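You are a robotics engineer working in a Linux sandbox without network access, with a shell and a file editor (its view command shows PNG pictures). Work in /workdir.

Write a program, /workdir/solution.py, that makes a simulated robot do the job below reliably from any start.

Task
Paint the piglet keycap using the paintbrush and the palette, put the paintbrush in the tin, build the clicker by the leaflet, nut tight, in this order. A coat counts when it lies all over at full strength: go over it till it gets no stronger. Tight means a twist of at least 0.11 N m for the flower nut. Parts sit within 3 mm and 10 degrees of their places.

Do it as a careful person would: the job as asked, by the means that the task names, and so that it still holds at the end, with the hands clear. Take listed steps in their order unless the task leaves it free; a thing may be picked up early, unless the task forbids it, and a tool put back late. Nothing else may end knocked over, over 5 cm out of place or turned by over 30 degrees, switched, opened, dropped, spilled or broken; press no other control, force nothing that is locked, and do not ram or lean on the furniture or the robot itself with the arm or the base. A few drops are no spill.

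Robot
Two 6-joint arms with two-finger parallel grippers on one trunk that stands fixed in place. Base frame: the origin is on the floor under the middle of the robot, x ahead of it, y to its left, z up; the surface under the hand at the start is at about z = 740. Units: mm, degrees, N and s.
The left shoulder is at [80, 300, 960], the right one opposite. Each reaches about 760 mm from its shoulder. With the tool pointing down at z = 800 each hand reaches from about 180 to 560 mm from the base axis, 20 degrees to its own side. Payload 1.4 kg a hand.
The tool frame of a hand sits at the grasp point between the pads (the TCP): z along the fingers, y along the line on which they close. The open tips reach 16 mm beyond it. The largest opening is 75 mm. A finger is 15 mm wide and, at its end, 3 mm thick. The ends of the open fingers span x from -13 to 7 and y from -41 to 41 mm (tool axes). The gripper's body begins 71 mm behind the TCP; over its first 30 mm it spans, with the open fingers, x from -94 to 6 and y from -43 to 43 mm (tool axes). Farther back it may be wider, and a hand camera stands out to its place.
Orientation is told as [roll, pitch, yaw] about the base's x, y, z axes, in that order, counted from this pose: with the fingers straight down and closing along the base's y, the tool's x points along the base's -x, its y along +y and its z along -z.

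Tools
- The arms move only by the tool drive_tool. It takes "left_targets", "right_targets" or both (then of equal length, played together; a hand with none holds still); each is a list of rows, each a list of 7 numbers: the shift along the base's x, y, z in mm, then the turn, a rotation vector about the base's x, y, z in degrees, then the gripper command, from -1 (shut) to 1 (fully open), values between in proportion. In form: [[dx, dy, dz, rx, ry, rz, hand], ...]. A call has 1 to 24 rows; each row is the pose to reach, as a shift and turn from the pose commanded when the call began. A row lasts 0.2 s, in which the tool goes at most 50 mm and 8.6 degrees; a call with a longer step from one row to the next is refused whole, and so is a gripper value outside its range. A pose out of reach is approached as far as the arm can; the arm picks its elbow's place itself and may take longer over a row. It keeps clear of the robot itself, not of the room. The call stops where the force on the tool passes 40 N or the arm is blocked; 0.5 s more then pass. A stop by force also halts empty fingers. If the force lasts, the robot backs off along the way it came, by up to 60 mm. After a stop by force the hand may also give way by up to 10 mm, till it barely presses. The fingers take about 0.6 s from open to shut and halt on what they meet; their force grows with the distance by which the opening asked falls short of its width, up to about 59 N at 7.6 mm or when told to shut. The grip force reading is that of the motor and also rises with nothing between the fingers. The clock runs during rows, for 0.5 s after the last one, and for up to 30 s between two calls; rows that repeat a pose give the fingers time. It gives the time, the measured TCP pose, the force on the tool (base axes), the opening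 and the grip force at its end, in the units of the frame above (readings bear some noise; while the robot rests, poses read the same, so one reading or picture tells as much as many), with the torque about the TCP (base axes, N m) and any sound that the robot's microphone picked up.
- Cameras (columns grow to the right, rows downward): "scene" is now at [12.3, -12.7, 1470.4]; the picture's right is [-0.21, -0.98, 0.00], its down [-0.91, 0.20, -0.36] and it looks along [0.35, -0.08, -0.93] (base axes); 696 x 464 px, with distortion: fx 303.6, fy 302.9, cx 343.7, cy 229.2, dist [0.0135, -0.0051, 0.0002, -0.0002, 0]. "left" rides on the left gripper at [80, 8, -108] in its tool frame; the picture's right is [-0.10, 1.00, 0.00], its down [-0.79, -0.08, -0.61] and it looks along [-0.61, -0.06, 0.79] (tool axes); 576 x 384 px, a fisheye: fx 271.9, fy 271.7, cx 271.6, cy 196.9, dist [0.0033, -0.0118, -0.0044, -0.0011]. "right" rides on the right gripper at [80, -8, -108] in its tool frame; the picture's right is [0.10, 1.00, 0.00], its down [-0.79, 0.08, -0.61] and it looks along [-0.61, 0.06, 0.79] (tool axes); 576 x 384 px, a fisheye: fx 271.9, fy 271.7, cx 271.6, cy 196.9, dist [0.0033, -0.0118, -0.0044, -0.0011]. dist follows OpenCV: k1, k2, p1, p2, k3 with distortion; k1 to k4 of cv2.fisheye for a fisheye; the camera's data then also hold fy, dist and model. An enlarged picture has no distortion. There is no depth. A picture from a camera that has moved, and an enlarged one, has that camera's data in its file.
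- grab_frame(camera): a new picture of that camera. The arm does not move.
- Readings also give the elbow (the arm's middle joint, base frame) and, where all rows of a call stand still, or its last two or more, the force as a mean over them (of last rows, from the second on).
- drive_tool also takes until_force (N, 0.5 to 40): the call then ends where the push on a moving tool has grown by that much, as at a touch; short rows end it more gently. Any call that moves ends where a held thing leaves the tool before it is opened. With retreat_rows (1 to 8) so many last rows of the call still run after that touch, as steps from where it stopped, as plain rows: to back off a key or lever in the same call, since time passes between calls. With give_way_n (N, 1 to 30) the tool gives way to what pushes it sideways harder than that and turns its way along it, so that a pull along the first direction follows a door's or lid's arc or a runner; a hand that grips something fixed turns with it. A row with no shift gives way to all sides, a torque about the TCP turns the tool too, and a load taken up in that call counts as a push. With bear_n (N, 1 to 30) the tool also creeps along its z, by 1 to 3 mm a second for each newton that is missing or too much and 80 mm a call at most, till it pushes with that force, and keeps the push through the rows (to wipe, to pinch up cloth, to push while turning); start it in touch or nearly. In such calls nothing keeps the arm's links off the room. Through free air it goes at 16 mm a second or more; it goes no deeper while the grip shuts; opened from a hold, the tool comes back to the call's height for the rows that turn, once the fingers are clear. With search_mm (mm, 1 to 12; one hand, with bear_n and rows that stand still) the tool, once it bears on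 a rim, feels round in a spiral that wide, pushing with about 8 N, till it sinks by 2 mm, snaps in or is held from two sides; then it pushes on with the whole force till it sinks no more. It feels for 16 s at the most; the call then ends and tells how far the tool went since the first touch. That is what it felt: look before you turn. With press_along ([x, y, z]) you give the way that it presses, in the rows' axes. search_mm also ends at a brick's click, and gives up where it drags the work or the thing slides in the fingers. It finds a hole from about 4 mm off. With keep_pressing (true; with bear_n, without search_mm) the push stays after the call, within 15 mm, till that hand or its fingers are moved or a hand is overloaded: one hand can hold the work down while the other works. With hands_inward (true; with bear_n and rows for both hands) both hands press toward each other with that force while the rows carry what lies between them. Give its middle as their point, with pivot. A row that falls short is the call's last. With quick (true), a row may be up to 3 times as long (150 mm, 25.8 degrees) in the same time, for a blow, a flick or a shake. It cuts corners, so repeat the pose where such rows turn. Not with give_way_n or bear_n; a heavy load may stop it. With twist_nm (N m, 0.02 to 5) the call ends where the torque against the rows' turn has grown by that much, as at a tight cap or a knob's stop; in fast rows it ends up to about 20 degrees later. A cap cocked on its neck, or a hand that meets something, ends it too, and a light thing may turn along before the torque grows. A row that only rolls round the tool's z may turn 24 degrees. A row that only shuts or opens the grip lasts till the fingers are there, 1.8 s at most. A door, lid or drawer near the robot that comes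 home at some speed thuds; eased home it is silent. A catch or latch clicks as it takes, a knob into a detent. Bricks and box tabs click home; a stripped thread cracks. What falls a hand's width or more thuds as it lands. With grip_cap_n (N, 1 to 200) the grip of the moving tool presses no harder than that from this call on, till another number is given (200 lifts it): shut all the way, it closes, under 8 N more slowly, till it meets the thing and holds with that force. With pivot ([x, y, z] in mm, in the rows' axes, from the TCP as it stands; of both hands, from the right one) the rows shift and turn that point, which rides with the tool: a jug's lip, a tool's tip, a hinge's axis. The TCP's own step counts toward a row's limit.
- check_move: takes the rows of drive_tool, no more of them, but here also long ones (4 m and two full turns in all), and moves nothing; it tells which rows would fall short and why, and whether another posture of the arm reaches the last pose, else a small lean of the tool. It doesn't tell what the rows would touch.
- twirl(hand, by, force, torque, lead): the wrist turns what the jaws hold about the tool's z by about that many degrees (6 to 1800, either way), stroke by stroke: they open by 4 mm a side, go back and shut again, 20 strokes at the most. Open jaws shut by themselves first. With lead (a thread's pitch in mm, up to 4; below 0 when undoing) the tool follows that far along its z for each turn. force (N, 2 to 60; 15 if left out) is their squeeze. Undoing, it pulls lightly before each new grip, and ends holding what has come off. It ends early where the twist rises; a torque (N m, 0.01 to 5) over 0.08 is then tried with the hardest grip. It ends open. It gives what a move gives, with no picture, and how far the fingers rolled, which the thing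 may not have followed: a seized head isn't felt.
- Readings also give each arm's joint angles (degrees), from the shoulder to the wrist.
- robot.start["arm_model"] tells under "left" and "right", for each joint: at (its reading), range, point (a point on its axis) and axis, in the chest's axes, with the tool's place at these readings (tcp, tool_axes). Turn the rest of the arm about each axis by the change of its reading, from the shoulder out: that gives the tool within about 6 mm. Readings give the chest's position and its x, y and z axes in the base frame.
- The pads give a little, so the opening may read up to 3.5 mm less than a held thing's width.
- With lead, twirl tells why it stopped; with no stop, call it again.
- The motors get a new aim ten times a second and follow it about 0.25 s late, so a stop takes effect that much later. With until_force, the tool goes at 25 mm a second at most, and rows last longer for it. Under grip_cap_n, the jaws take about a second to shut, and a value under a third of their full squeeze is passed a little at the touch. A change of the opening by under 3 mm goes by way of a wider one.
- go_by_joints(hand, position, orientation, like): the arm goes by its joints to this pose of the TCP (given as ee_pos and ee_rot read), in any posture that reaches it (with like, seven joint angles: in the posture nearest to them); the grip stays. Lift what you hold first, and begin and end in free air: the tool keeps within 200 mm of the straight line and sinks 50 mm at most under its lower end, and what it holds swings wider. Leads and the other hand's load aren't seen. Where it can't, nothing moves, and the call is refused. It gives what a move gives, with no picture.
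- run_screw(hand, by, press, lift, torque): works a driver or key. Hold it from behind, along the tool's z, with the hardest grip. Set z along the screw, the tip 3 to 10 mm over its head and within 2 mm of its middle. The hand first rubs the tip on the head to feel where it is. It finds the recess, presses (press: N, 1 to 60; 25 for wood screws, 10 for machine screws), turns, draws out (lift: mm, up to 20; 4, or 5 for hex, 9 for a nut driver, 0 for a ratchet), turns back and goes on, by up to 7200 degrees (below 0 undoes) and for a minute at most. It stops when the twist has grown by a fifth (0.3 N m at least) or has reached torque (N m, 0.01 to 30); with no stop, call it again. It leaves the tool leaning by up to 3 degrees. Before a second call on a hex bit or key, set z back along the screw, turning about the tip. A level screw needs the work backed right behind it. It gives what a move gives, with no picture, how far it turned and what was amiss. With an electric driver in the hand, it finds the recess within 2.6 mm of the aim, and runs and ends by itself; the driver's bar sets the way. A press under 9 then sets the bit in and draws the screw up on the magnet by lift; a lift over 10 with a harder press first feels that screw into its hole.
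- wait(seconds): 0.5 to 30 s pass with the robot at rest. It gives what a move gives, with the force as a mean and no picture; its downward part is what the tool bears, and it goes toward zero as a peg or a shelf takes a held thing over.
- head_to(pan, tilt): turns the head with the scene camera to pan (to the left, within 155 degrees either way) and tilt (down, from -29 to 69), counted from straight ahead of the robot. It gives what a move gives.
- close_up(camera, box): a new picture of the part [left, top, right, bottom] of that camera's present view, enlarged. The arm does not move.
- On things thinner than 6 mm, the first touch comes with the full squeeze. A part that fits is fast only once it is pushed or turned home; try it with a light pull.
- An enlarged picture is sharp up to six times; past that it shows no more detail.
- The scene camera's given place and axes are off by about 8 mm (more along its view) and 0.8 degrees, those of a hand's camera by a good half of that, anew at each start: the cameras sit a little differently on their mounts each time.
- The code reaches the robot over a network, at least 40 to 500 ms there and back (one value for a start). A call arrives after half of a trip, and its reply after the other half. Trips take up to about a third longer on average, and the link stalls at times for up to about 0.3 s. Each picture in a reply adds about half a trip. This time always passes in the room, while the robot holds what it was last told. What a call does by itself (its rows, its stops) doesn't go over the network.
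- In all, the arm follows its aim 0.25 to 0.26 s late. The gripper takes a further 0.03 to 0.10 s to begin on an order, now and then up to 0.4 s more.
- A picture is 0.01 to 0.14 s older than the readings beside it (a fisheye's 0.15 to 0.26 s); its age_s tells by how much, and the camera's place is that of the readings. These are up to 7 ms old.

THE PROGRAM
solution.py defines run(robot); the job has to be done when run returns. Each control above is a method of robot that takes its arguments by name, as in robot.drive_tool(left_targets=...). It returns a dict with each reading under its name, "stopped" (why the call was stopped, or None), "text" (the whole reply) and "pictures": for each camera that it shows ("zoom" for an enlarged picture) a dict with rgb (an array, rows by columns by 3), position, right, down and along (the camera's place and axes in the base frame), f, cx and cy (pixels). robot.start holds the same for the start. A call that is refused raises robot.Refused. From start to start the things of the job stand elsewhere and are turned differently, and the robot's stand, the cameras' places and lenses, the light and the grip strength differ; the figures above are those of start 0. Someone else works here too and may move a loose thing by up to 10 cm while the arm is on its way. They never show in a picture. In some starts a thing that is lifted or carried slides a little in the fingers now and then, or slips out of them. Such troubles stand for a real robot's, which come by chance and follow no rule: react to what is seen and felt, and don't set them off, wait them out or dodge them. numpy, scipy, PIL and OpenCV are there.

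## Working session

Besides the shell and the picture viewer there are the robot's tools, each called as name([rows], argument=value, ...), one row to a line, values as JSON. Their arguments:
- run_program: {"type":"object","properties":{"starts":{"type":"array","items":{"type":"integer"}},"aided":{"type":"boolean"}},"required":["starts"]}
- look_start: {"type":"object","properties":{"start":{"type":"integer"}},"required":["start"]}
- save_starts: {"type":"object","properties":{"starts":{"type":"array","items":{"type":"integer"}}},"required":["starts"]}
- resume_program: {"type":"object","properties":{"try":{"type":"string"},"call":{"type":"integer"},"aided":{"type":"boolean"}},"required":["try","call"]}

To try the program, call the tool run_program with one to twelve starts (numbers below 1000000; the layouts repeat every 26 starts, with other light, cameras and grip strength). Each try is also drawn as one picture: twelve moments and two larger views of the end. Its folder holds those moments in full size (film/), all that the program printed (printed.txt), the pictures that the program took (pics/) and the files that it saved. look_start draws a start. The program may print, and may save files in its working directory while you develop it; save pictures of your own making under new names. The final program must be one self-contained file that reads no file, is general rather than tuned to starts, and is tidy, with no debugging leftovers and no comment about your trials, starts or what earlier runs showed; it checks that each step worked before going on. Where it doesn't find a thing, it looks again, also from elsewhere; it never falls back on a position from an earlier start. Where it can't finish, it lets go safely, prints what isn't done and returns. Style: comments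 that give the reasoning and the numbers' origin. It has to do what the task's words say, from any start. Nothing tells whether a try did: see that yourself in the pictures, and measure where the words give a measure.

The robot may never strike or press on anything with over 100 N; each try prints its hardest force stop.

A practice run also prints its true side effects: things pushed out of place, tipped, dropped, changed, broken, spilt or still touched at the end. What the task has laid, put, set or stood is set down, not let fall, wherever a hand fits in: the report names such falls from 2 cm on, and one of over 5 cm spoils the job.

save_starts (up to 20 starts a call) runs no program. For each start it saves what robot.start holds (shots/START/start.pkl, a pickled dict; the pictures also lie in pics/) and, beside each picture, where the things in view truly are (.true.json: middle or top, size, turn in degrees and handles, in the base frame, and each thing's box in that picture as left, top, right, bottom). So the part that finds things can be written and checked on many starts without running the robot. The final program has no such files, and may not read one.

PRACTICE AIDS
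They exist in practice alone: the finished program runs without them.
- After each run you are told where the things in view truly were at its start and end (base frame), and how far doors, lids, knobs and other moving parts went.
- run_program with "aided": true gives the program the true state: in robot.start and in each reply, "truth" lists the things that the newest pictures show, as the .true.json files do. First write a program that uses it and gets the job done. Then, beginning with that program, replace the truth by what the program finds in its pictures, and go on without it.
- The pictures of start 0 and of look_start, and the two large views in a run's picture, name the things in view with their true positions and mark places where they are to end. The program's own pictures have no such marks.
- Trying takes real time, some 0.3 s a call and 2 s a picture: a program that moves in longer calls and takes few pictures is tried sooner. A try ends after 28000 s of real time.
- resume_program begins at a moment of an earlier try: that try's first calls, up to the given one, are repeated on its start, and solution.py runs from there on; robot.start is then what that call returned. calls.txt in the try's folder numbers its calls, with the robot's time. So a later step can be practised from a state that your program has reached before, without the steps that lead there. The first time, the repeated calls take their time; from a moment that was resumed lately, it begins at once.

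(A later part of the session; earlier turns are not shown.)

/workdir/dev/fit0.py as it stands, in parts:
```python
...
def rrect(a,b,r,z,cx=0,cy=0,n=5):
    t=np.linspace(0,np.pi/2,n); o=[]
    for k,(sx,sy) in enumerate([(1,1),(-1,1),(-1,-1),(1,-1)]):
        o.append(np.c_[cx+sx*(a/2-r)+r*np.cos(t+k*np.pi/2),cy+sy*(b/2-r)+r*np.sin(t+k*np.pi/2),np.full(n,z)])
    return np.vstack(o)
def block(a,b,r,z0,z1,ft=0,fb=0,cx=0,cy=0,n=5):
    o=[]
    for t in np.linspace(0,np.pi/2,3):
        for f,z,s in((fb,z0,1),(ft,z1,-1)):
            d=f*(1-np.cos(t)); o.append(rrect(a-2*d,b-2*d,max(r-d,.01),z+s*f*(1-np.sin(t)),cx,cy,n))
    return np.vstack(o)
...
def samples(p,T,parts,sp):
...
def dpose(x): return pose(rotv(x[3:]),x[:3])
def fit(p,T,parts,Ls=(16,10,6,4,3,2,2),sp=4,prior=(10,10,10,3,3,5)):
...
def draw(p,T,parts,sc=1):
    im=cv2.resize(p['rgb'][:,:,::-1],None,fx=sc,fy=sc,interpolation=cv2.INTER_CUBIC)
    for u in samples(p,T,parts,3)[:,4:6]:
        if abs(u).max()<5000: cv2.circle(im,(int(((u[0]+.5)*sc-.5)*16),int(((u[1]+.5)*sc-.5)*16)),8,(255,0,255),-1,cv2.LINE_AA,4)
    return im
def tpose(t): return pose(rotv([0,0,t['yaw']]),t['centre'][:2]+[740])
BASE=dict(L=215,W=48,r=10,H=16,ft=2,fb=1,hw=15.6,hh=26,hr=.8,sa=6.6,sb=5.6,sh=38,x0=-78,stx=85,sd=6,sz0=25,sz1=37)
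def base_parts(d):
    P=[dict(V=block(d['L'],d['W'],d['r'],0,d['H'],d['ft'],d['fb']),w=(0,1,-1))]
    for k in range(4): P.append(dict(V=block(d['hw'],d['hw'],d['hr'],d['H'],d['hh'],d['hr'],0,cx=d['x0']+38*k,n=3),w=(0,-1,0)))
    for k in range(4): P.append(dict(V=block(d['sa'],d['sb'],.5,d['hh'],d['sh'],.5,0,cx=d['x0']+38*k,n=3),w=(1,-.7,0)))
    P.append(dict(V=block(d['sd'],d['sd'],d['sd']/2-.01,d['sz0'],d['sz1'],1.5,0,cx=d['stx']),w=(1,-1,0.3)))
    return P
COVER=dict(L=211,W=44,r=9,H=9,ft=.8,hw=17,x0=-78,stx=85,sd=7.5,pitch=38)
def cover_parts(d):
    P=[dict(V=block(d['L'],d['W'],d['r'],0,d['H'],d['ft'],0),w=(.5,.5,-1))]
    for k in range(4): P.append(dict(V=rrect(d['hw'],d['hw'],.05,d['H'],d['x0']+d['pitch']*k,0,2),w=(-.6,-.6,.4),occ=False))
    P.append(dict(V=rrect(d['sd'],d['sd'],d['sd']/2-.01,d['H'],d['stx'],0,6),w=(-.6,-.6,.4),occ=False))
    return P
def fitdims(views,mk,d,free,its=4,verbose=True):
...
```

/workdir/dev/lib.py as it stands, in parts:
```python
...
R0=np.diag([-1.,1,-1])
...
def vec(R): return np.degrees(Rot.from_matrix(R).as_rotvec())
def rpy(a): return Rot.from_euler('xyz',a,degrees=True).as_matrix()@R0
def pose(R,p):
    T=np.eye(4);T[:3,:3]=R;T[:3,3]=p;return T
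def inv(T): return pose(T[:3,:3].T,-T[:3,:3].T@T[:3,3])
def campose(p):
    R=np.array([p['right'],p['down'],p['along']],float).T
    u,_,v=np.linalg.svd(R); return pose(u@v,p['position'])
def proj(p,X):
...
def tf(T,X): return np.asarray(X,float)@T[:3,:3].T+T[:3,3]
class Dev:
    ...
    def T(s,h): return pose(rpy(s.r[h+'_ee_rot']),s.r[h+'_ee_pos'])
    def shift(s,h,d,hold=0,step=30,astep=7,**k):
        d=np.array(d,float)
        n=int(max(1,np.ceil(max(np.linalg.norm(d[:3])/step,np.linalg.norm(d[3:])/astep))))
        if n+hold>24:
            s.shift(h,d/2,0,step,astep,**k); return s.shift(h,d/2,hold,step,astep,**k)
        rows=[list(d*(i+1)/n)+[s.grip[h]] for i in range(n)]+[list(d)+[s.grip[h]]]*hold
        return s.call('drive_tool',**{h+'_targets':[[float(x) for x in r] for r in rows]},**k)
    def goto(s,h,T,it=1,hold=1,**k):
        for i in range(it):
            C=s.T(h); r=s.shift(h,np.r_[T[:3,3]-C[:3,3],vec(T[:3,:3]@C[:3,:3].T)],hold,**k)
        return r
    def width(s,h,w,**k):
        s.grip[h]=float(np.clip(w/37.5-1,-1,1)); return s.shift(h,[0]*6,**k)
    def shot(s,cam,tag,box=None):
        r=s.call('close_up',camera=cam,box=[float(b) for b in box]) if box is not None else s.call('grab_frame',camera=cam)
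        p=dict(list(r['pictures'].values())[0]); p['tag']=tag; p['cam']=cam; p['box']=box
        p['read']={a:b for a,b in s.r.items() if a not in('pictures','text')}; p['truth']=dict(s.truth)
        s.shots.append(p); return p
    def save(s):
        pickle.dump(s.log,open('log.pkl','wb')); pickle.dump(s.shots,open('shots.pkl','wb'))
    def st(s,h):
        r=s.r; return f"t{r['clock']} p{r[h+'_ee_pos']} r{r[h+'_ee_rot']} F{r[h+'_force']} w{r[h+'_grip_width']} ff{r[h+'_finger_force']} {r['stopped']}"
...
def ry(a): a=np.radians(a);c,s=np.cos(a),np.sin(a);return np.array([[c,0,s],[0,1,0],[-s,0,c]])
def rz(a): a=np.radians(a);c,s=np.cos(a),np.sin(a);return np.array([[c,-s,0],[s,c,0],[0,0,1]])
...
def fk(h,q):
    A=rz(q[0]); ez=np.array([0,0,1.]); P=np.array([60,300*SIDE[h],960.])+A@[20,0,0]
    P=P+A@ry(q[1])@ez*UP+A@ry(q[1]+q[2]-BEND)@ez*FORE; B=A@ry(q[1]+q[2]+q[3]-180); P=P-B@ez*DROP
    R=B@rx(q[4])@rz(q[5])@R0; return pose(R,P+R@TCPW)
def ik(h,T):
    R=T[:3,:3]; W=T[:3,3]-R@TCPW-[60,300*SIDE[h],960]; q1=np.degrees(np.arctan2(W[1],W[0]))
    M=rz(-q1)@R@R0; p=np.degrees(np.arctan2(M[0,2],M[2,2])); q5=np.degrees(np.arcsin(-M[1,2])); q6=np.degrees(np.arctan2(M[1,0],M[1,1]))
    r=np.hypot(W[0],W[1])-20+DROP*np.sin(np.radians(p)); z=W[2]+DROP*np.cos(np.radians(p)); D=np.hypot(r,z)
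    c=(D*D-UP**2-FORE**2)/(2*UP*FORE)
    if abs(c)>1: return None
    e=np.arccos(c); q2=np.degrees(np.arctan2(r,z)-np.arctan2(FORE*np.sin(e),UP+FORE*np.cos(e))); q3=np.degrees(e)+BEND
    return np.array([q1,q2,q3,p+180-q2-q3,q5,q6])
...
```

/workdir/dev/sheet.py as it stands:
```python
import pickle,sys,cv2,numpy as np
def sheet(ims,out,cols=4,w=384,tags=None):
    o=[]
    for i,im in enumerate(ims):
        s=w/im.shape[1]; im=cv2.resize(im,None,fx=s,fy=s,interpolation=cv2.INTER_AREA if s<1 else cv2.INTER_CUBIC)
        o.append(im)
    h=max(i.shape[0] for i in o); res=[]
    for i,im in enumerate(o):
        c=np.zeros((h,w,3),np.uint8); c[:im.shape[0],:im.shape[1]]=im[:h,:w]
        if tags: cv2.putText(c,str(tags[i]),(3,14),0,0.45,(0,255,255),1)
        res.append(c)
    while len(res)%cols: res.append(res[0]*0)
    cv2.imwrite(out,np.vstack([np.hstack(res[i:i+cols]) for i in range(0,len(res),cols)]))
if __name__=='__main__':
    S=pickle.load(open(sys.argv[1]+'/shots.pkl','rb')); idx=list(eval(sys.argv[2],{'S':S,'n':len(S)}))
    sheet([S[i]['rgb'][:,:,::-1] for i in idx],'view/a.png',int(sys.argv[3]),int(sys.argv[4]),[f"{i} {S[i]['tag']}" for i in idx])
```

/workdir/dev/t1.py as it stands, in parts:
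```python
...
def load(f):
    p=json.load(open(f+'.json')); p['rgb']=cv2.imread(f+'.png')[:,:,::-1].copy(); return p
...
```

run_program(starts=[25], aided=true)

```text
start 25: the program ran to its end; ended at 190 s after 182 calls; force stops 0; side effects: none; picture: runs/007_start25/film.png
truly, at the start (base frame, mm): paintbrush middle [385.0, -336.0, 762.0], turned 28.0 degrees; piglet keycap middle [383.0, 106.0, 747.0], turned -23.0 degrees; palette middle [410.0, -93.0, 745.0], turned -26.0 degrees; tin top [267.0, -255.0, 744.0], turned -94.0 degrees; clicker base middle [306.0, 28.0, 759.0], turned -169.0 degrees; clicker cover middle [473.0, 226.0, 744.0], turned -80.0 degrees; flower nut middle [343.0, 368.0, 747.0], turned -42.0 degrees; hen keycap middle [350.0, 240.0, 747.0], turned 10.0 degrees; cow keycap middle [361.0, 183.0, 747.0], turned -88.0 degrees; panda keycap middle [299.0, 140.0, 747.0], turned 128.0 degrees; brush rest middle [387.0, -340.0, 752.0], turned -62.0 degrees; tin middle [267.0, -255.0, 749.0], turned -94.0 degrees; first switch stem middle [383.0, 42.0, 774.0], slid to -0.0 (shut 0.0, open 3.0); second switch stem middle [345.0, 35.0, 774.0], slid to -0.0 (shut 0.0, open 3.0); third switch stem middle [308.0, 28.0, 774.0], slid to -0.0 (shut 0.0, open 3.0); fourth switch stem middle [271.0, 21.0, 774.0], slid to -0.0 (shut 0.0, open 3.0)
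truly, at the end (base frame, mm): paintbrush middle [385.0, -336.0, 762.0], turned 28.0 degrees; piglet keycap middle [383.0, 106.0, 747.0], turned -23.0 degrees; palette middle [410.0, -93.0, 745.0], turned -26.0 degrees; tin top [267.0, -255.0, 744.0], turned -94.0 degrees; clicker base middle [306.0, 28.0, 759.0], turned -169.0 degrees; clicker cover middle [473.0, 226.0, 744.0], turned -80.0 degrees; flower nut middle [343.0, 368.0, 747.0], turned -42.0 degrees; hen keycap middle [350.0, 240.0, 747.0], turned 10.0 degrees; cow keycap middle [361.0, 183.0, 747.0], turned -88.0 degrees; panda keycap middle [299.0, 140.0, 747.0], turned 128.0 degrees; brush rest middle [387.0, -340.0, 752.0], turned -62.0 degrees; tin middle [267.0, -255.0, 749.0], turned -94.0 degrees; third switch stem middle [308.0, 28.0, 774.0], slid to -0.0 (shut 0.0, open 3.0); second switch stem middle [345.0, 35.0, 774.0], slid to -0.0 (shut 0.0, open 3.0); fourth switch stem middle [271.0, 21.0, 774.0], slid to -0.0 (shut 0.0, open 3.0); first switch stem middle [383.0, 42.0, 774.0], slid to -0.0 (shut 0.0, open 3.0)
truly, parts that move: first switch stem slides from 0 (shut) to 3 (open) mm: -0 at the start, -0 to -0 on the way, -0 at the end; second switch stem slides from 0 (shut) to 3 (open) mm: -0 at the start, -0 to -0 on the way, -0 at the end; third switch stem slides from 0 (shut) to 3 (open) mm: -0 at the start, -0 to -0 on the way, -0 at the end; fourth switch stem slides from 0 (shut) to 3 (open) mm: -0 at the start, -0 to -0 on the way, -0 at the end
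```

```bash
cd /workdir; R=$(ls -d runs/* | tail -1); echo $R; cat $R/log.txt; python3 dev/sheet.py $R '[i for i in range(n) if S[i]["tag"]=="hand"]' 3 560
```

```text
runs/007_start25
t177.4 p[332.8, 29.2, 1001.2] r[-75.1, 0.1, 0.4] F[0.9, -0.1, 0.7] w75.0 ff0.1 None
t185.5 p[325.4, 28.4, 1005.3] r[-58.6, 60.0, 27.8] F[0.7, -1.2, -1.2] w30.5 ff0.1 None
```

View /workdir/view/a.png

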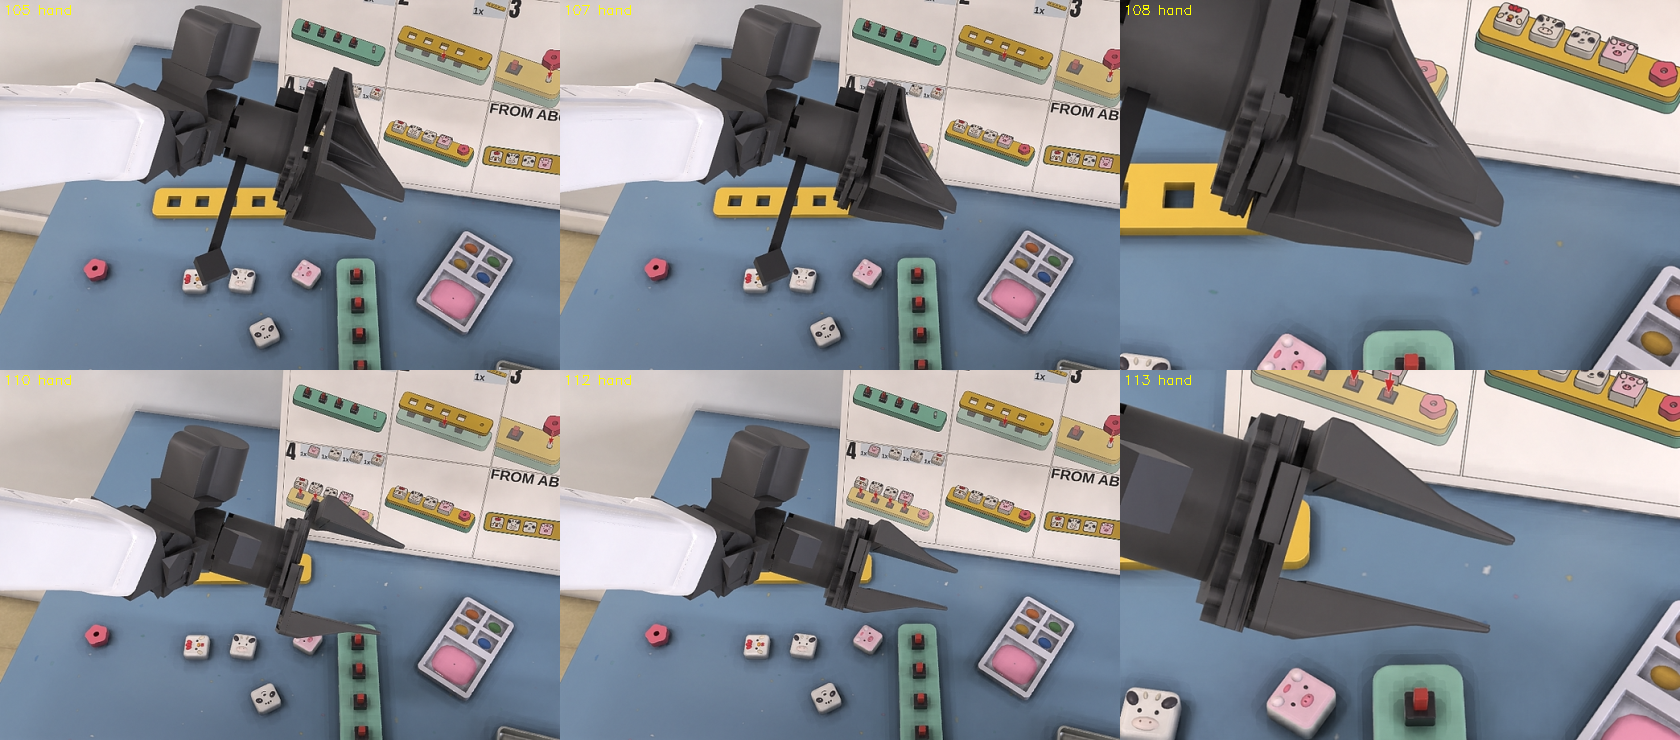

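```bash
cd /workdir; cat >> dev/fit0.py <<'E'
def rectify(p,T,x0,x1,y0,y1,z,res):
    """top view: columns = x, rows = -y, T object in camera"""
    X,Y=np.meshgrid(np.arange(x0,x1,res),np.arange(y1,y0,-res)); u=proj(p,tf(T,np.stack([X,Y,np.full_like(X,z)],-1))).astype(np.float32)
    return cv2.remap(p['rgb'],u,None,cv2.INTER_CUBIC)
def grid(im,x0,y1,res,step):
    im=im[:,:,::-1].copy(); o=im.copy()
    for x in np.arange(np.ceil(x0/step)*step,x0+im.shape[1]*res,step):
        c=int(round((x-x0)/res)); cv2.line(o,(c,0),(c,9999),(0,255,255),1); cv2.putText(im,f'{x:.0f}',(c+1,10),0,.35,(0,255,255))
    for y in np.arange(np.floor(y1/step)*step,y1-im.shape[0]*res,-step):
        c=int(round((y1-y)/res)); cv2.line(o,(0,c),(9999,c),(0,255,255),1); cv2.putText(im,f'{y:.0f}',(0,c-1),0,.35,(0,255,255))
    return cv2.addWeighted(im,.75,o,.25,0)
def multistart(p,T,parts,step=6,n=2,Ls=(40,30,20,12,8,4,3),sp=8,yaws=(0,),prior=(10,10,10,1.5,1.5,5)):
    best=None
    for a in yaws:
      for dx,dy in sorted([(i*step,j*step) for i in range(-n,n+1) for j in range(-n,n+1)],key=lambda v:np.hypot(*v)):
        try: T1,s,E,r=fit(p,T@dpose(np.array([dx,dy,0,0,0,a*1.])),parts,Ls,sp,prior); q=(abs(r)<1).sum()/len(samples(p,T1,parts,sp))
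        except Exception: continue
        if best is None or q>best[0]: best=(q,T1)
        if q>.75: return best
    return best
E
cat > dev/t5.py <<'E'
from fit0 import *
from sheet import sheet
S=pickle.load(open('runs/007_start25/shots.pkl','rb'))
ims=[]
for i,A,z in [(108,np.array([[0,1,0],[0,0,1],[1,0,0.]]),17),(113,np.array([[0,0,-1],[0,1,0],[1,0,0.]]),5)]:
    p=S[i]; r=p['read']; T=inv(campose(p))@pose(rpy(r['left_ee_rot']),r['left_ee_pos'])@pose(A,[0,0,0])
    ims.append(grid(rectify(p,T,-110,40,-100 if i==108 else -70,30 if i==108 else 60,z if i==108 else -z,.2),-110,30 if i==108 else 60,.2,10))
sheet(ims,'view/b.png',2,750)
# calibrated camera for the left arm, start 25
dq=np.array([-0.19,0.69,0.42,-1.3,0.14,-1.95]); dc=np.array([-0.47,3.13,10.59,0.32,-0.06,0.04])
def cam(p):
    r=p['read'];T=pose(rpy(r['left_ee_rot']),r['left_ee_pos']); return fk('left',ik('left',T)+dq)@inv(T)@campose(p)@dpose(dc)
CAP=dict(W=29,r=4.5,H=12,ft=2,fb=1)
def cap_parts(d): return [dict(V=block(d['W'],d['W'],d['r'],0,d['H'],d['ft'],d['fb']),w=(1,0,-.6))]
V={}
for n in ['piglet','panda','cow','hen']:
    V[n]=[[p,multistart(p,inv(cam(p))@tpose(p['truth'][n+' keycap']),cap_parts(CAP),3,1,prior=(10,10,10,.3,.3,5))[1]] for p in S if p['tag']==n+' keycap']
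d=fitdims(V['panda']+V['hen'],cap_parts,CAP,['r','H','ft','fb'],8)
ims=[]
for n in V:
    for v in V[n]: v[1]=fit(v[0],v[1],cap_parts(d),(4,3,2),4,(10,10,10,.3,.3,5))[0]; W=cam(v[0])@v[1]; print(n,np.round(W[:3,3],1),np.round(vec(W[:3,:3]@rz(-v[0]['truth'][n+' keycap']['yaw'])),1))
    ims.append(grid(np.mean([rectify(p,T,-16,16,-16,16,d['H']+.3,.075) for p,T in V[n]],0).astype(np.uint8),-16,16,.075,4))
ims+=[draw(*V[n][1],cap_parts(d)) for n in V]
sheet(ims,'view/a.png',4,427); pickle.dump((V,d),open('dev/caps.pkl','wb'))
E
python3 dev/t5.py
```

```text
{'W': 29, 'r': 4.52, 'H': 13.78, 'ft': 3.15, 'fb': -0.01} [0.1  0.07 0.08 0.06 0.07 0.07 0.08 0.06 0.07 0.07 0.1  0.09]
piglet [382.5 104.9 737.7] [ 0.1  0.4 -0.2]
piglet [382.2 104.8 737.9] [ 0.2  0.2 -0.1]
piglet [382.7 106.4 737.3] [0.  0.1 0. ]
piglet [382.3 106.  737.9] [ 0.1 -0.3  0.1]
piglet [382.4 105.5 738.3] [ 0.7  0.  -0.2]
piglet [384.1 107.6 738.3] [-0.2  0.1  0.2]
panda [298.7 140.6 738.9] [ 0.3 -0.3 -0.1]
panda [298.1 140.3 738.9] [-0.1  0.3 -0.3]
panda [298.4 142.  738.7] [ 0.8  0.8 -0. ]
panda [298.2 141.4 738.6] [0.3 0.4 0. ]
panda [297.6 139.8 738.5] [ 0.2  0.3 -0.3]
panda [299.  140.9 738.7] [0.2 0.8 0.1]
cow [360.9 184.3 737.8] [-0.1  0.2 -0.1]
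cow [359.7 183.  738. ] [-0.1 -0.1 -0.5]
cow [360.2 184.2 737.8] [ 0.1  0.1 -0.2]
cow [359.8 184.  738.4] [ 0.   0.1 -1.9]
cow [359.7 183.6 737.8] [ 0.1  0.3 -0.4]
cow [362.1 186.5 741. ] [ 0.3  0.1 -0.1]
hen [350.1 242.8 738.3] [ 0.5  0.3 -0.1]
hen [349.2 241.  738.1] [ 0.3  0.4 -0.3]
hen [349.2 242.7 738. ] [0.4 0.7 0. ]
hen [349.2 242.  737.7] [ 0.2  0.9 -0. ]
hen [349.3 240.3 737.9] [ 0.3  0.7 -0.2]
hen [350.1 242.  738.1] [-0.2  0.  -0.1]
```

View /workdir/view/a.png

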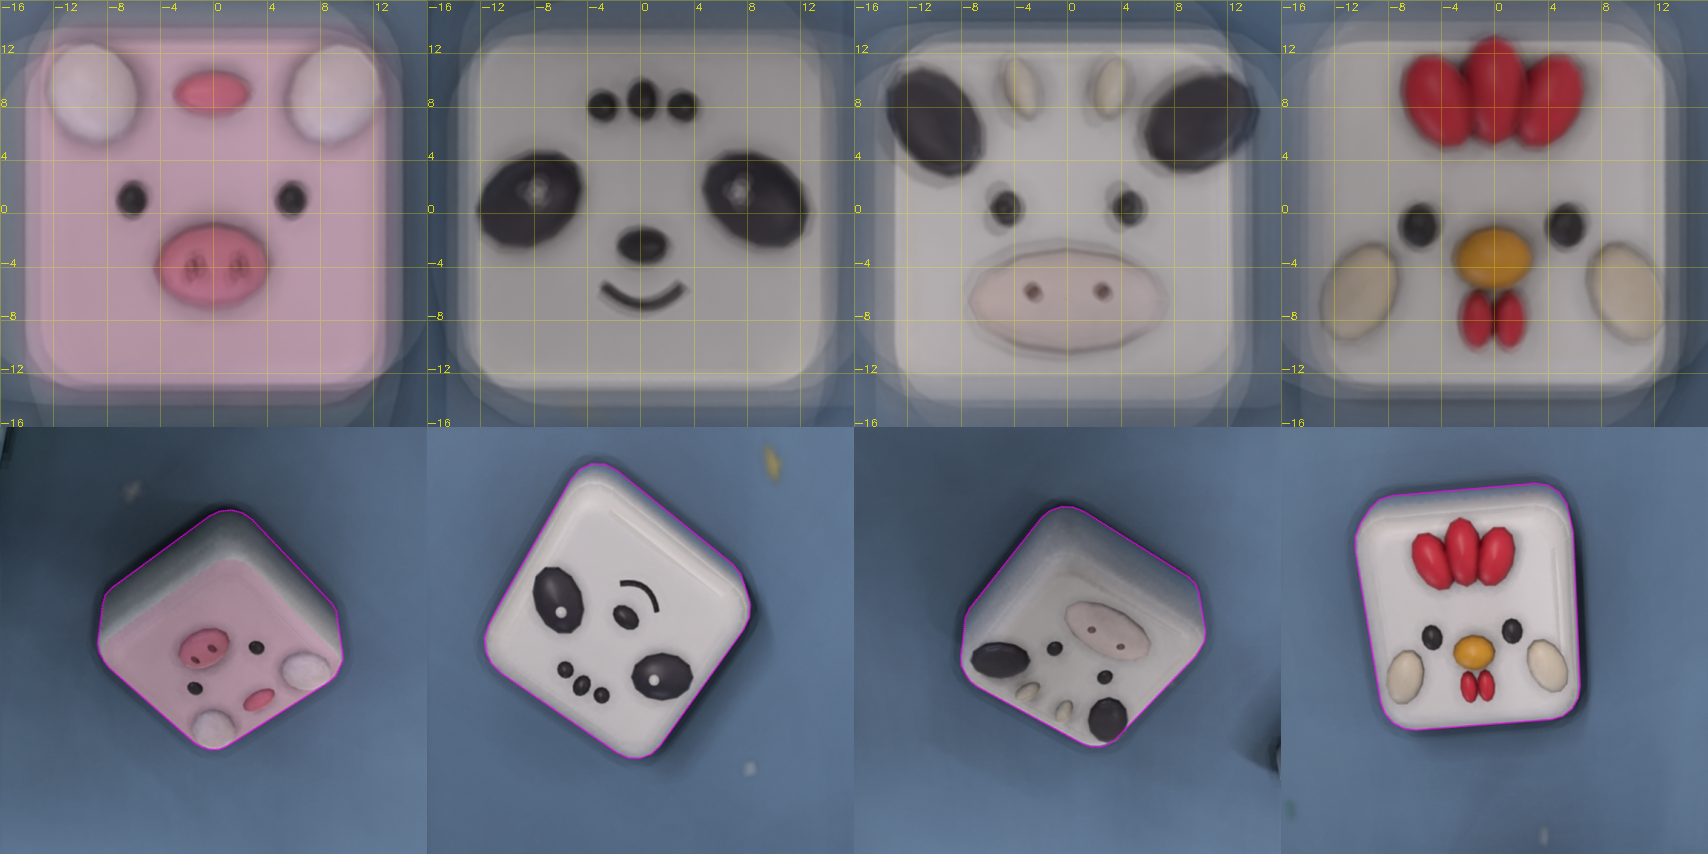

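View /workdir/view/b.png

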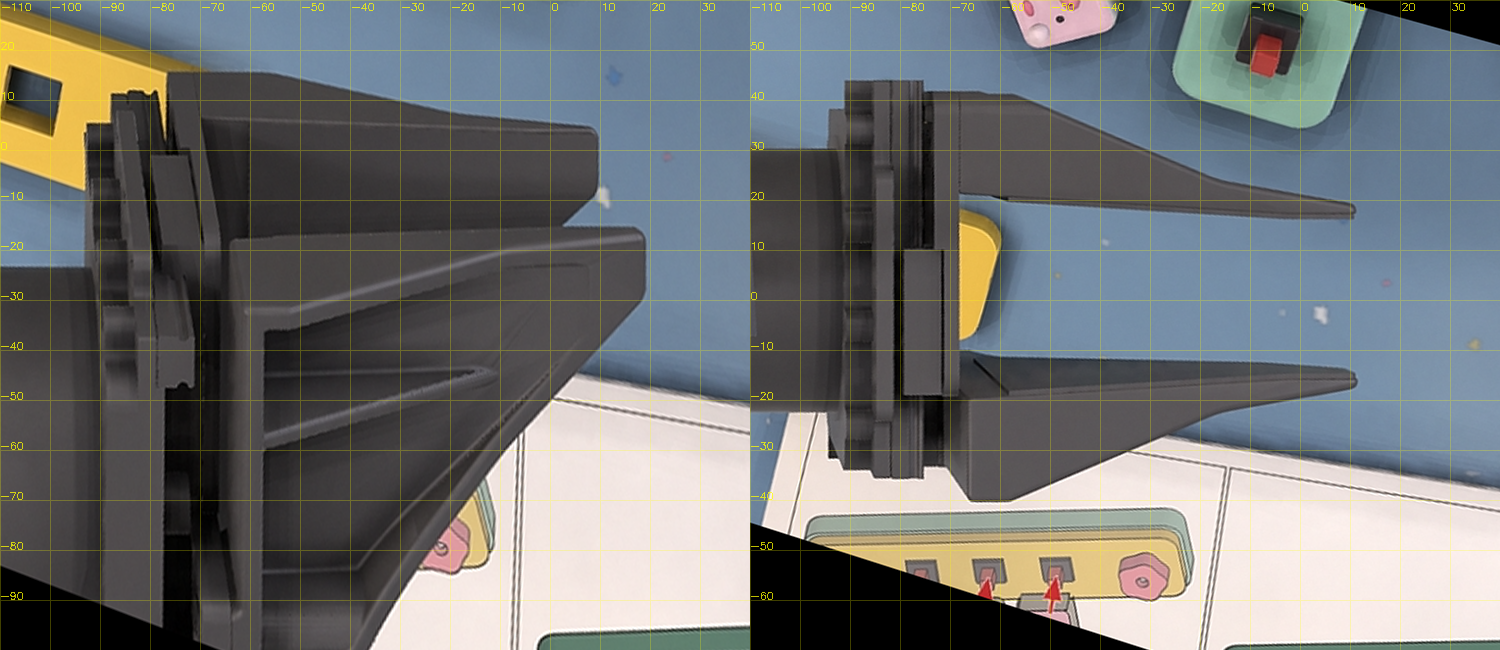

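```bash
cd /workdir
cat > dev/t6.py <<'E'
from fit0 import *
from sheet import sheet
S=pickle.load(open('runs/007_start25/shots.pkl','rb')); V,d0=pickle.load(open('dev/caps.pkl','rb'))
CAL={'left':(np.array([-0.19,0.69,0.42,-1.3,0.14,-1.95]),np.array([-0.47,3.13,10.59,0.32,-0.06,0.04])),'right':(np.array([0.14,1.24,-0.41,0.95,-2.02,0.79]),np.array([-1.76,1.92,-6.97,0.4,-0.01,0.04]))}
def cam(p):
    h=p['cam'];r=p['read'];T=pose(rpy(r[h+'_ee_rot']),r[h+'_ee_pos']); return fk(h,ik(h,T)+CAL[h][0])@inv(T)@campose(p)@dpose(CAL[h][1])
def dome(x,y,a,b,ang,c,z0):
    t=np.linspace(0,2*np.pi,16,endpoint=False); o=np.vstack([np.c_[a*np.cos(e)*np.cos(t),b*np.cos(e)*np.sin(t),np.full(16,c*np.sin(e))] for e in(0,.4,.8,1.2)])
    return o@rz(ang).T+[x,y,z0]
DK=(-1/3,-1/3,-1/3);RD=(0,-.5,-.5);OR=(0,0,-1)
F={'piglet':[(6,1,1.15,1.35,0,.8,DK),(0,-4,4.2,3.2,0,1.5,RD),(0,9,2.8,1.7,0,.8,RD)],
'panda':[(8.3,1,4.3,3.3,-35,.8,DK),(0,-2.5,2,1.4,0,.8,DK),(3,8,1.2,1.2,0,.8,DK),(0,8.5,1.2,1.6,0,.8,DK)],
'cow':[(10,6.8,4.4,3,40,1,DK),(4.6,.4,1.2,1.4,0,.8,DK)],
'hen':[(4,8.4,2.4,3.7,-15,1.5,RD),(0,9.2,2.2,4,0,1.5,RD),(5.5,-1,1.4,1.6,0,.8,DK),(1.2,-8,1.2,2.1,0,.8,RD),(0,-3.4,2.9,2.3,0,1.5,OR)]}
ims=[]
if __name__=='__main__':
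  for n in F:
    d=dict(d0,H=13.9,fb=0.0); free=[]
    for i,f in enumerate(F[n]):
        for k,v in zip('xyabgc',f):
            d[k+str(i)]=v/10 if k=='g' else v
            if v!=0: free.append(k+str(i))
    def mk(d):
        P=[dict(V=block(d['W'],d['W'],d['r'],0,d['H'],d['ft'],d['fb']),w=(1,0,-.6))]
        for i,f in enumerate(F[n]):
            x,y,a,b,g,c=[d[k+str(i)] for k in 'xyabgc']
            for s in ([1,-1] if f[0] else [1]): P.append(dict(V=dome(s*x,y,a,b,s*g*10,c,d['H']),w=f[6]))
        return P
    d=fitdims(V[n],mk,d,free+['ft','r','H'],8,False); print(n,[tuple(round(d[k+str(i)]*(10 if k=='g' else 1),2) for k in 'xyabgc') for i in range(len(F[n]))],[round(d[k],2) for k in('ft','r','H')])
    print('  z',[round((cam(p)@T)[2,3],1) for p,T in V[n]]); ims.append(draw(*V[n][2],mk(d)))
  BASE.update(L=215,W=48,r=10,H=16,ft=2,fb=1.5,hw=15.6,hh=26,hr=1,sa=6.5,sb=6.5,sh=38,sz0=24.5,sz1=35.7)
  for p in S:
    if p['tag'] in('piglet keycap f','panda keycap f'):
        q,T=multistart(p,inv(cam(p))@tpose(p['truth']['clicker base']),base_parts(BASE),5,0,(8,5,3,2),4); print('base',round(q,2),np.round(tf(cam(p)@T,[0,-60,0]),1),np.round(vec((cam(p)@T)[:3,:3]@rz(169)),1))
  NUT=dict(R=12.3,A=1.2,B=0,H=14,hole=3,ph=0)
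  def nut(d):
    t=np.linspace(0,2*np.pi,40,endpoint=False); r=d['R']+d['A']*np.cos(5*t)+d['B']*np.cos(10*t); o=np.c_[r*np.cos(t),r*np.sin(t)]
    return [dict(V=np.vstack([np.c_[o,np.full(40,z)] for z in(0,d['H'])]),w=(1,-.5,-.3)),dict(V=rrect(2*d['hole'],2*d['hole'],d['hole']-.01,d['H']),w=(-1,-.5,-.5))]
  W=[[p,multistart(p,inv(cam(p))@tpose(p['truth']['flower nut']),nut(NUT),3,1,yaws=(0,18,36,54),prior=(10,10,10,.3,.3,10))[1]] for p in S if p['tag']=='flower nut']
  d=fitdims(W,nut,NUT,['A','B','hole','R'],6); print([np.round(np.r_[(cam(p)@T)[:3,3],vec((cam(p)@T)[:3,:3])],1) for p,T in W]); ims+=[draw(*W[2],nut(d)),grid(np.mean([rectify(p,T,-16,16,-16,16,d['H'],.075) for p,T in W],0).astype(np.uint8),-16,16,.075,4)]
  W=[[p,multistart(p,inv(cam(p))@tpose(p['truth']['clicker cover']),cover_parts(COVER),4,1,(20,12,8,4,3))[1]] for p in S if p['tag']=='clicker cover']
  d=fitdims(W,cover_parts,COVER,[k for k in COVER if k!='pitch'],8); print([np.round(np.r_[(cam(p)@T)[:3,3],vec((cam(p)@T)[:3,:3])],1) for p,T in W]); ims+=[draw(*W[k],cover_parts(d)) for k in(0,2)]
  sheet(ims,'view/a.png',4,427)
  ims=[]
  for n,a,b,z,dy in[('palette',70,42,10,0),('paintbrush',110,25,22,90),('tin',135,42,18,0)]:
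    for p in [p for p in S if p['tag']==n][0:4:3]:
        t=p['truth'][n]; T=inv(cam(p))@pose(rz(t['yaw']+dy),t['centre'][:2]+[740]); ims.append(grid(rectify(p,T,-a,a,-b,b,z,a/400),-a,b,a/400,10))
  cv2.imwrite('view/b.png',np.vstack([np.hstack([ims[i][:,:800],ims[i+1][:,:800]]) for i in(0,2,4)]))
E
python3 dev/t6.py
```

```text
piglet [(6.01, 1.03, 1.12, 1.3, 0.0, 0.72), (0, -3.98, 4.3, 3.15, 0.0, 1.18), (0, 9.06, 2.91, 1.58, 0.0, 1.05)] [2.6, 4.47, 13.57]
  z [np.float64(737.5), np.float64(737.4), np.float64(736.9), np.float64(737.3), np.float64(737.9), np.float64(737.8)]
panda [(8.48, 1.03, 4.29, 3.22, -35.23, 1.26), (0, -2.47, 1.93, 1.35, 0.0, 0.78), (3.0, 8.03, 1.14, 1.14, 0.0, 0.82), (0, 8.53, 1.15, 1.53, 0.0, 0.81)] [2.87, 4.53, 13.52]
  z [np.float64(738.9), np.float64(738.9), np.float64(738.6), np.float64(738.5), np.float64(738.7), np.float64(738.7)]
cow [(10.1, 6.88, 4.38, 3.05, 41.78, 1.74), (4.6, 0.48, 1.15, 1.32, 0.0, 0.78)] [2.8, 4.51, 13.55]
  z [np.float64(737.6), np.float64(737.9), np.float64(737.7), np.float64(737.7), np.float64(737.7), np.float64(738.2)]
hen [(4.02, 8.4, 2.53, 3.68, -22.98, 1.55), (0, 9.19, 2.24, 4.1, 0.0, 1.78), (5.5, -1.02, 1.44, 1.66, 0.0, 0.8), (1.22, -8.04, 1.24, 2.22, 0.0, 0.73), (0, -3.42, 2.94, 2.34, 0.0, 1.37)] [2.74, 4.51, 13.51]
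  z [np.float64(738.2), np.float64(738.0), np.float64(737.9), np.float64(737.5), np.float64(737.8), np.float64(737.9)]
base 0.22 [294.5  86.5 738.4] [ 0.4 -0.1 -0.4]
base 0.38 [294.5  85.8 738. ] [-0.1  0.  -0.3]
base 0.48 [294.2  87.5 740. ] [ 1.1  0.5 -0.1]
base 0.33 [294.2  87.6 740.1] [ 0.9  0.6 -0.8]
base 0.43 [293.7  87.3 740.9] [ 1.4  0.  -0.3]
base 0.39 [296.   89.3 741.3] [ 1.4  0.1 -0.2]
base 0.3 [295.   89.3 742.7] [ 1.4  0.9 -1. ]
base 0.46 [294.   88.3 741.6] [ 1.   0.5 -0.6]
base 0.25 [294.1  89.  740.5] [0.9 0.5 0.1]
base 0.44 [294.6  88.2 739.5] [ 0.6  0.6 -0.2]
base 0.54 [293.4  87.1 741.1] [ 1.   0.5 -0.4]
base 0.22 [295.4  88.1 740.1] [ 0.6  0.7 -0. ]
{'R': 12.85, 'A': 1.53, 'B': -0.2, 'H': 14, 'hole': 3.3, 'ph': 0} [0.2  0.15 0.17 0.29 0.21 0.21]
[array([343.1, 370.3, 735.8,   1.6,   1.7, -41.2]), array([345.4, 375.8, 727.3,  -2.1,  -1.4, -41.7]), array([ 3.418e+02,  3.684e+02,  7.389e+02, -1.000e+00, -4.000e-01,
       -4.090e+01]), array([352. , 367.2, 726.6,  -1.2,   5. , -42.8]), array([ 3.431e+02,  3.682e+02,  7.363e+02, -2.100e+00,  2.000e-01,
        3.020e+01]), array([342.2, 367.1, 731.8,   2.2,  -0.8, -41. ])]
{'L': 211.13, 'W': 44.05, 'r': 9.16, 'H': 7.15, 'ft': 0.37, 'hw': 17.29, 'x0': -78.04, 'stx': 85.04, 'sd': 7.55, 'pitch': 38} [0.06 0.05 0.05 0.07 0.1  0.07]
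[array([ 4.735e+02,  2.264e+02,  7.377e+02,  3.000e-01,  6.000e-01,
       -8.000e+01]), array([ 4.730e+02,  2.258e+02,  7.381e+02,  6.000e-01,  2.000e-01,
       -7.990e+01]), array([ 4.733e+02,  2.279e+02,  7.374e+02,  5.000e-01,  2.000e-01,
       -7.960e+01]), array([ 4.734e+02,  2.272e+02,  7.369e+02,  6.000e-01, -0.000e+00,
       -7.960e+01]), array([ 4.740e+02,  2.270e+02,  7.366e+02,  1.300e+00, -5.000e-01,
       -7.960e+01]), array([ 4.739e+02,  2.252e+02,  7.374e+02,  2.000e-01,  1.000e-01,
       -7.990e+01])]
```

View /workdir/view/a.png

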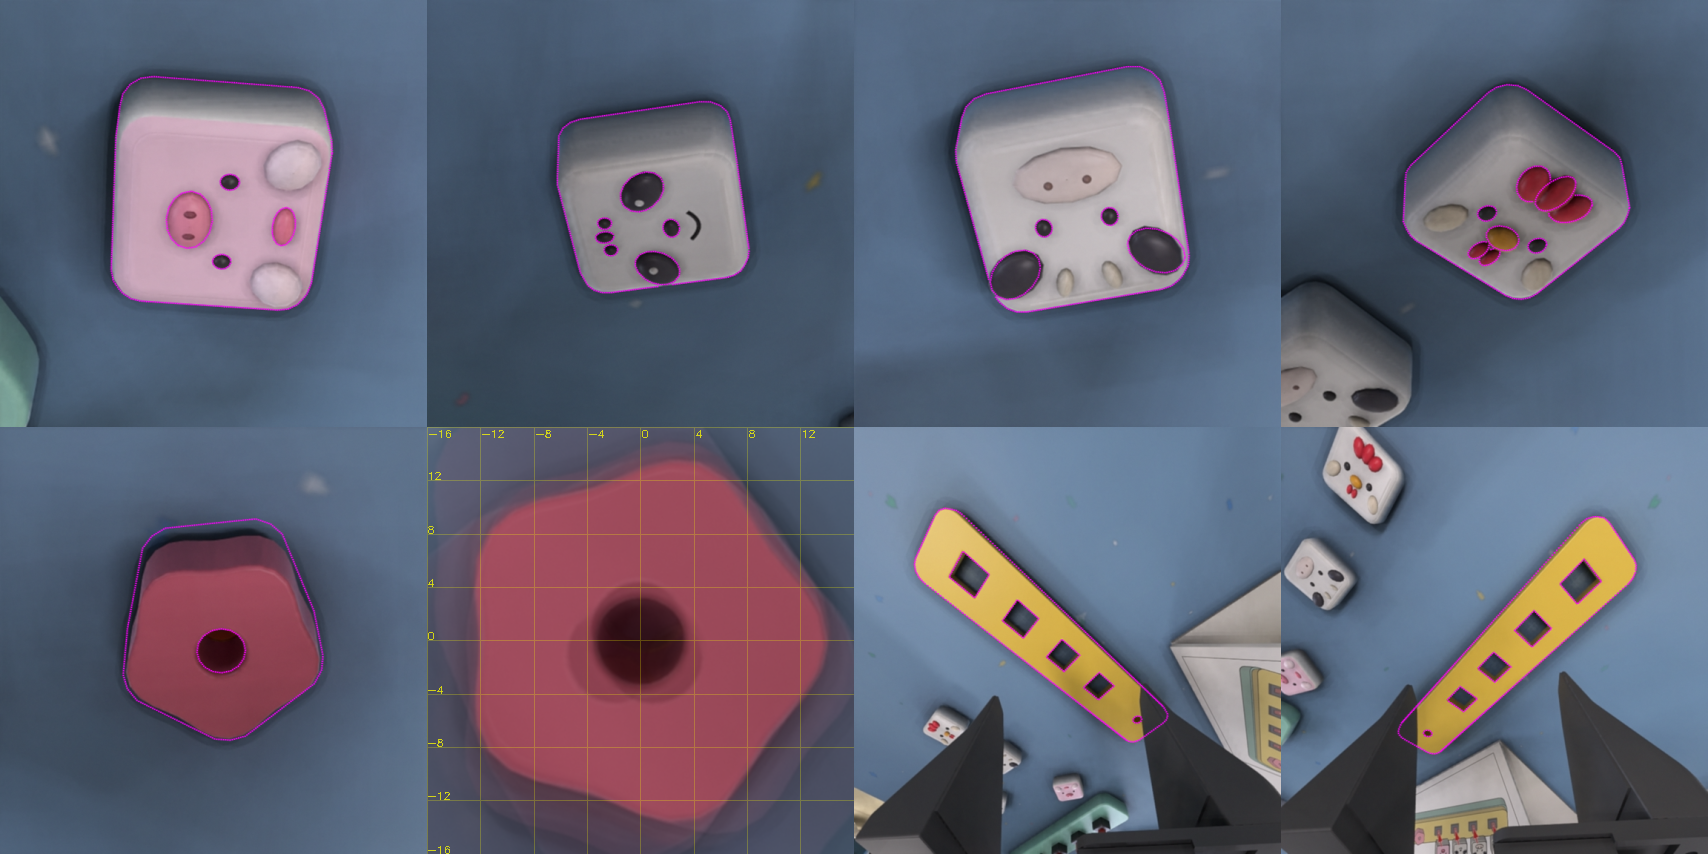

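View /workdir/view/b.png

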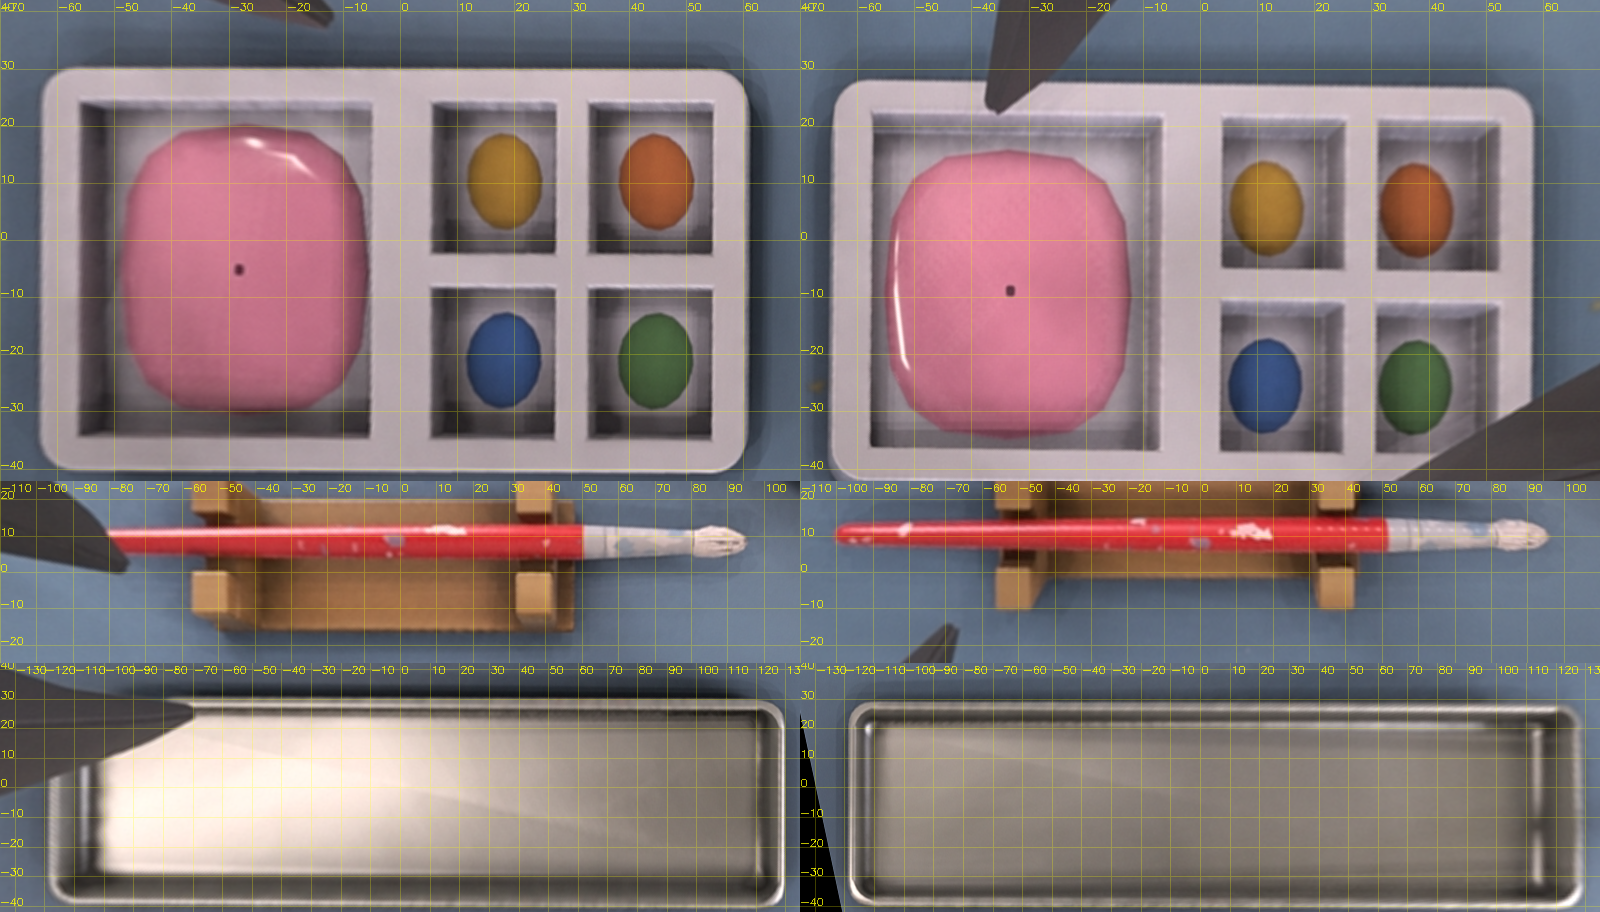

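```bash
cd /workdir
cat >> dev/lib.py <<'E'
CAL25={'left':np.array([-0.19,0.69,0.42,-1.3,0.14,-1.95]),'right':np.array([0.14,1.24,-0.41,0.95,-2.02,0.79])}
def true25(d,h): return fk(h,ik(h,d.T(h))+CAL25[h])
def go25(d,h,G,it=1,hold=2,**k):
    q0=ik(h,d.T(h)); q1=ik(h,G)-CAL25[h]; m=int(np.ceil(abs(q1-q0).max()/30))
    for i in range(m-1): d.goto(h,fk(h,q0+(q1-q0)*(i+1)/m),hold=0)
    return d.goto(h,fk(h,q1),it,hold,**k)
def zoom(d,cam,X,half,tag):
    p=d.shot(cam,tag+' f'); u=proj(p,tf(inv(campose(p)),X)); return d.shot(cam,tag,[max(0,u[0]-half),max(0,u[1]-half),u[0]+half,u[1]+half])
def run(robot):
    d=Dev(robot)
    try: body(d)
    finally: d.save()
E
cat > dev/e4.py <<'E'
def body(d):
    h='right'; T=d.truth; b=T['paintbrush']; a=b['yaw']+90; dirn=rz(a)@[1,0,0]; th=28
    R=rz(a-180)@ry(th)@R0; P=np.array(b['centre'])+dirn*12-R[:,2]*7
    d.p(R[:,2],dirn,ik(h,pose(R,P)))
    d.width(h,26); go25(d,h,pose(R,P+[0,0,70])); go25(d,h,pose(R,P+[0,0,25]),2); go25(d,h,pose(R,P),3); d.p(d.st(h)); d.shot(h,'pre')
    d.width(h,0,hold=3); d.p(d.st(h)); G=true25(d,h); tip=tf(inv(G),np.array(b['centre'])+dirn*97); d.p('tip',tip); d.shot(h,'grip')
    d.shift(h,[0,0,70,0,0,0],2); d.shot(h,'lift'); d.p(d.truth['paintbrush'])
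    def at(X,R): return pose(R,np.array(X)-R@tip)
    def tipnow(): return np.round(tf(true25(d,h),tip),1)
    pal=T['palette']; pool=np.r_[pal['centre'][:2],0]+rz(pal['yaw'])@[-31,0,0]; pig=np.r_[T['piglet keycap']['centre'][:2],0]
    R1=rz(-70)@ry(-22)@R0; R2=rz(-50)@ry(-22)@R0
    def dip():
        go25(d,h,at(pool+[0,0,810],R1)); go25(d,h,at(pool+[0,0,762],R1),2)
        d.shift(h,[0,0,-25,0,0,0],until_force=2,step=2); d.p('dip',tipnow(),d.st(h)); zoom(d,h,tf(d.T(h),tip),60,'dip'); d.p(d.truth['paintbrush'])
        d.shift(h,[6,0,0,0,0,0]); d.shift(h,[-6,0,0,0,0,0]); d.p('dip',tipnow(),d.st(h))
        d.shift(h,[0,0,60,0,0,0],2); zoom(d,h,tf(d.T(h),tip),60,'dipped')
    dip()
    go25(d,h,at(pig+[0,0,810],R2)); A=rz(T['piglet keycap']['yaw'])
    for k,(y,f) in enumerate([(-9,1.5),(0,1.5),(9,3)]):
        go25(d,h,at(pig+A@[-9,y,765],R2),3)
        d.shift(h,[0,0,-20,0,0,0],until_force=f,step=2); d.p('touch',tipnow(),d.st(h))
        d.shift(h,np.r_[A@[20,0,0],0,0,0],step=3); d.p('stroke',tipnow(),d.st(h)); zoom(d,h,tf(d.T(h),tip),60,'stroke'); d.p(d.truth['paintbrush'],d.truth['piglet keycap'])
        d.shift(h,[0,0,20,0,0,0],2); zoom(d,h,pig+[0,0,754],60,'after')
E
cat dev/lib.py dev/e4.py > solution.py
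```

```text
(no output)
```

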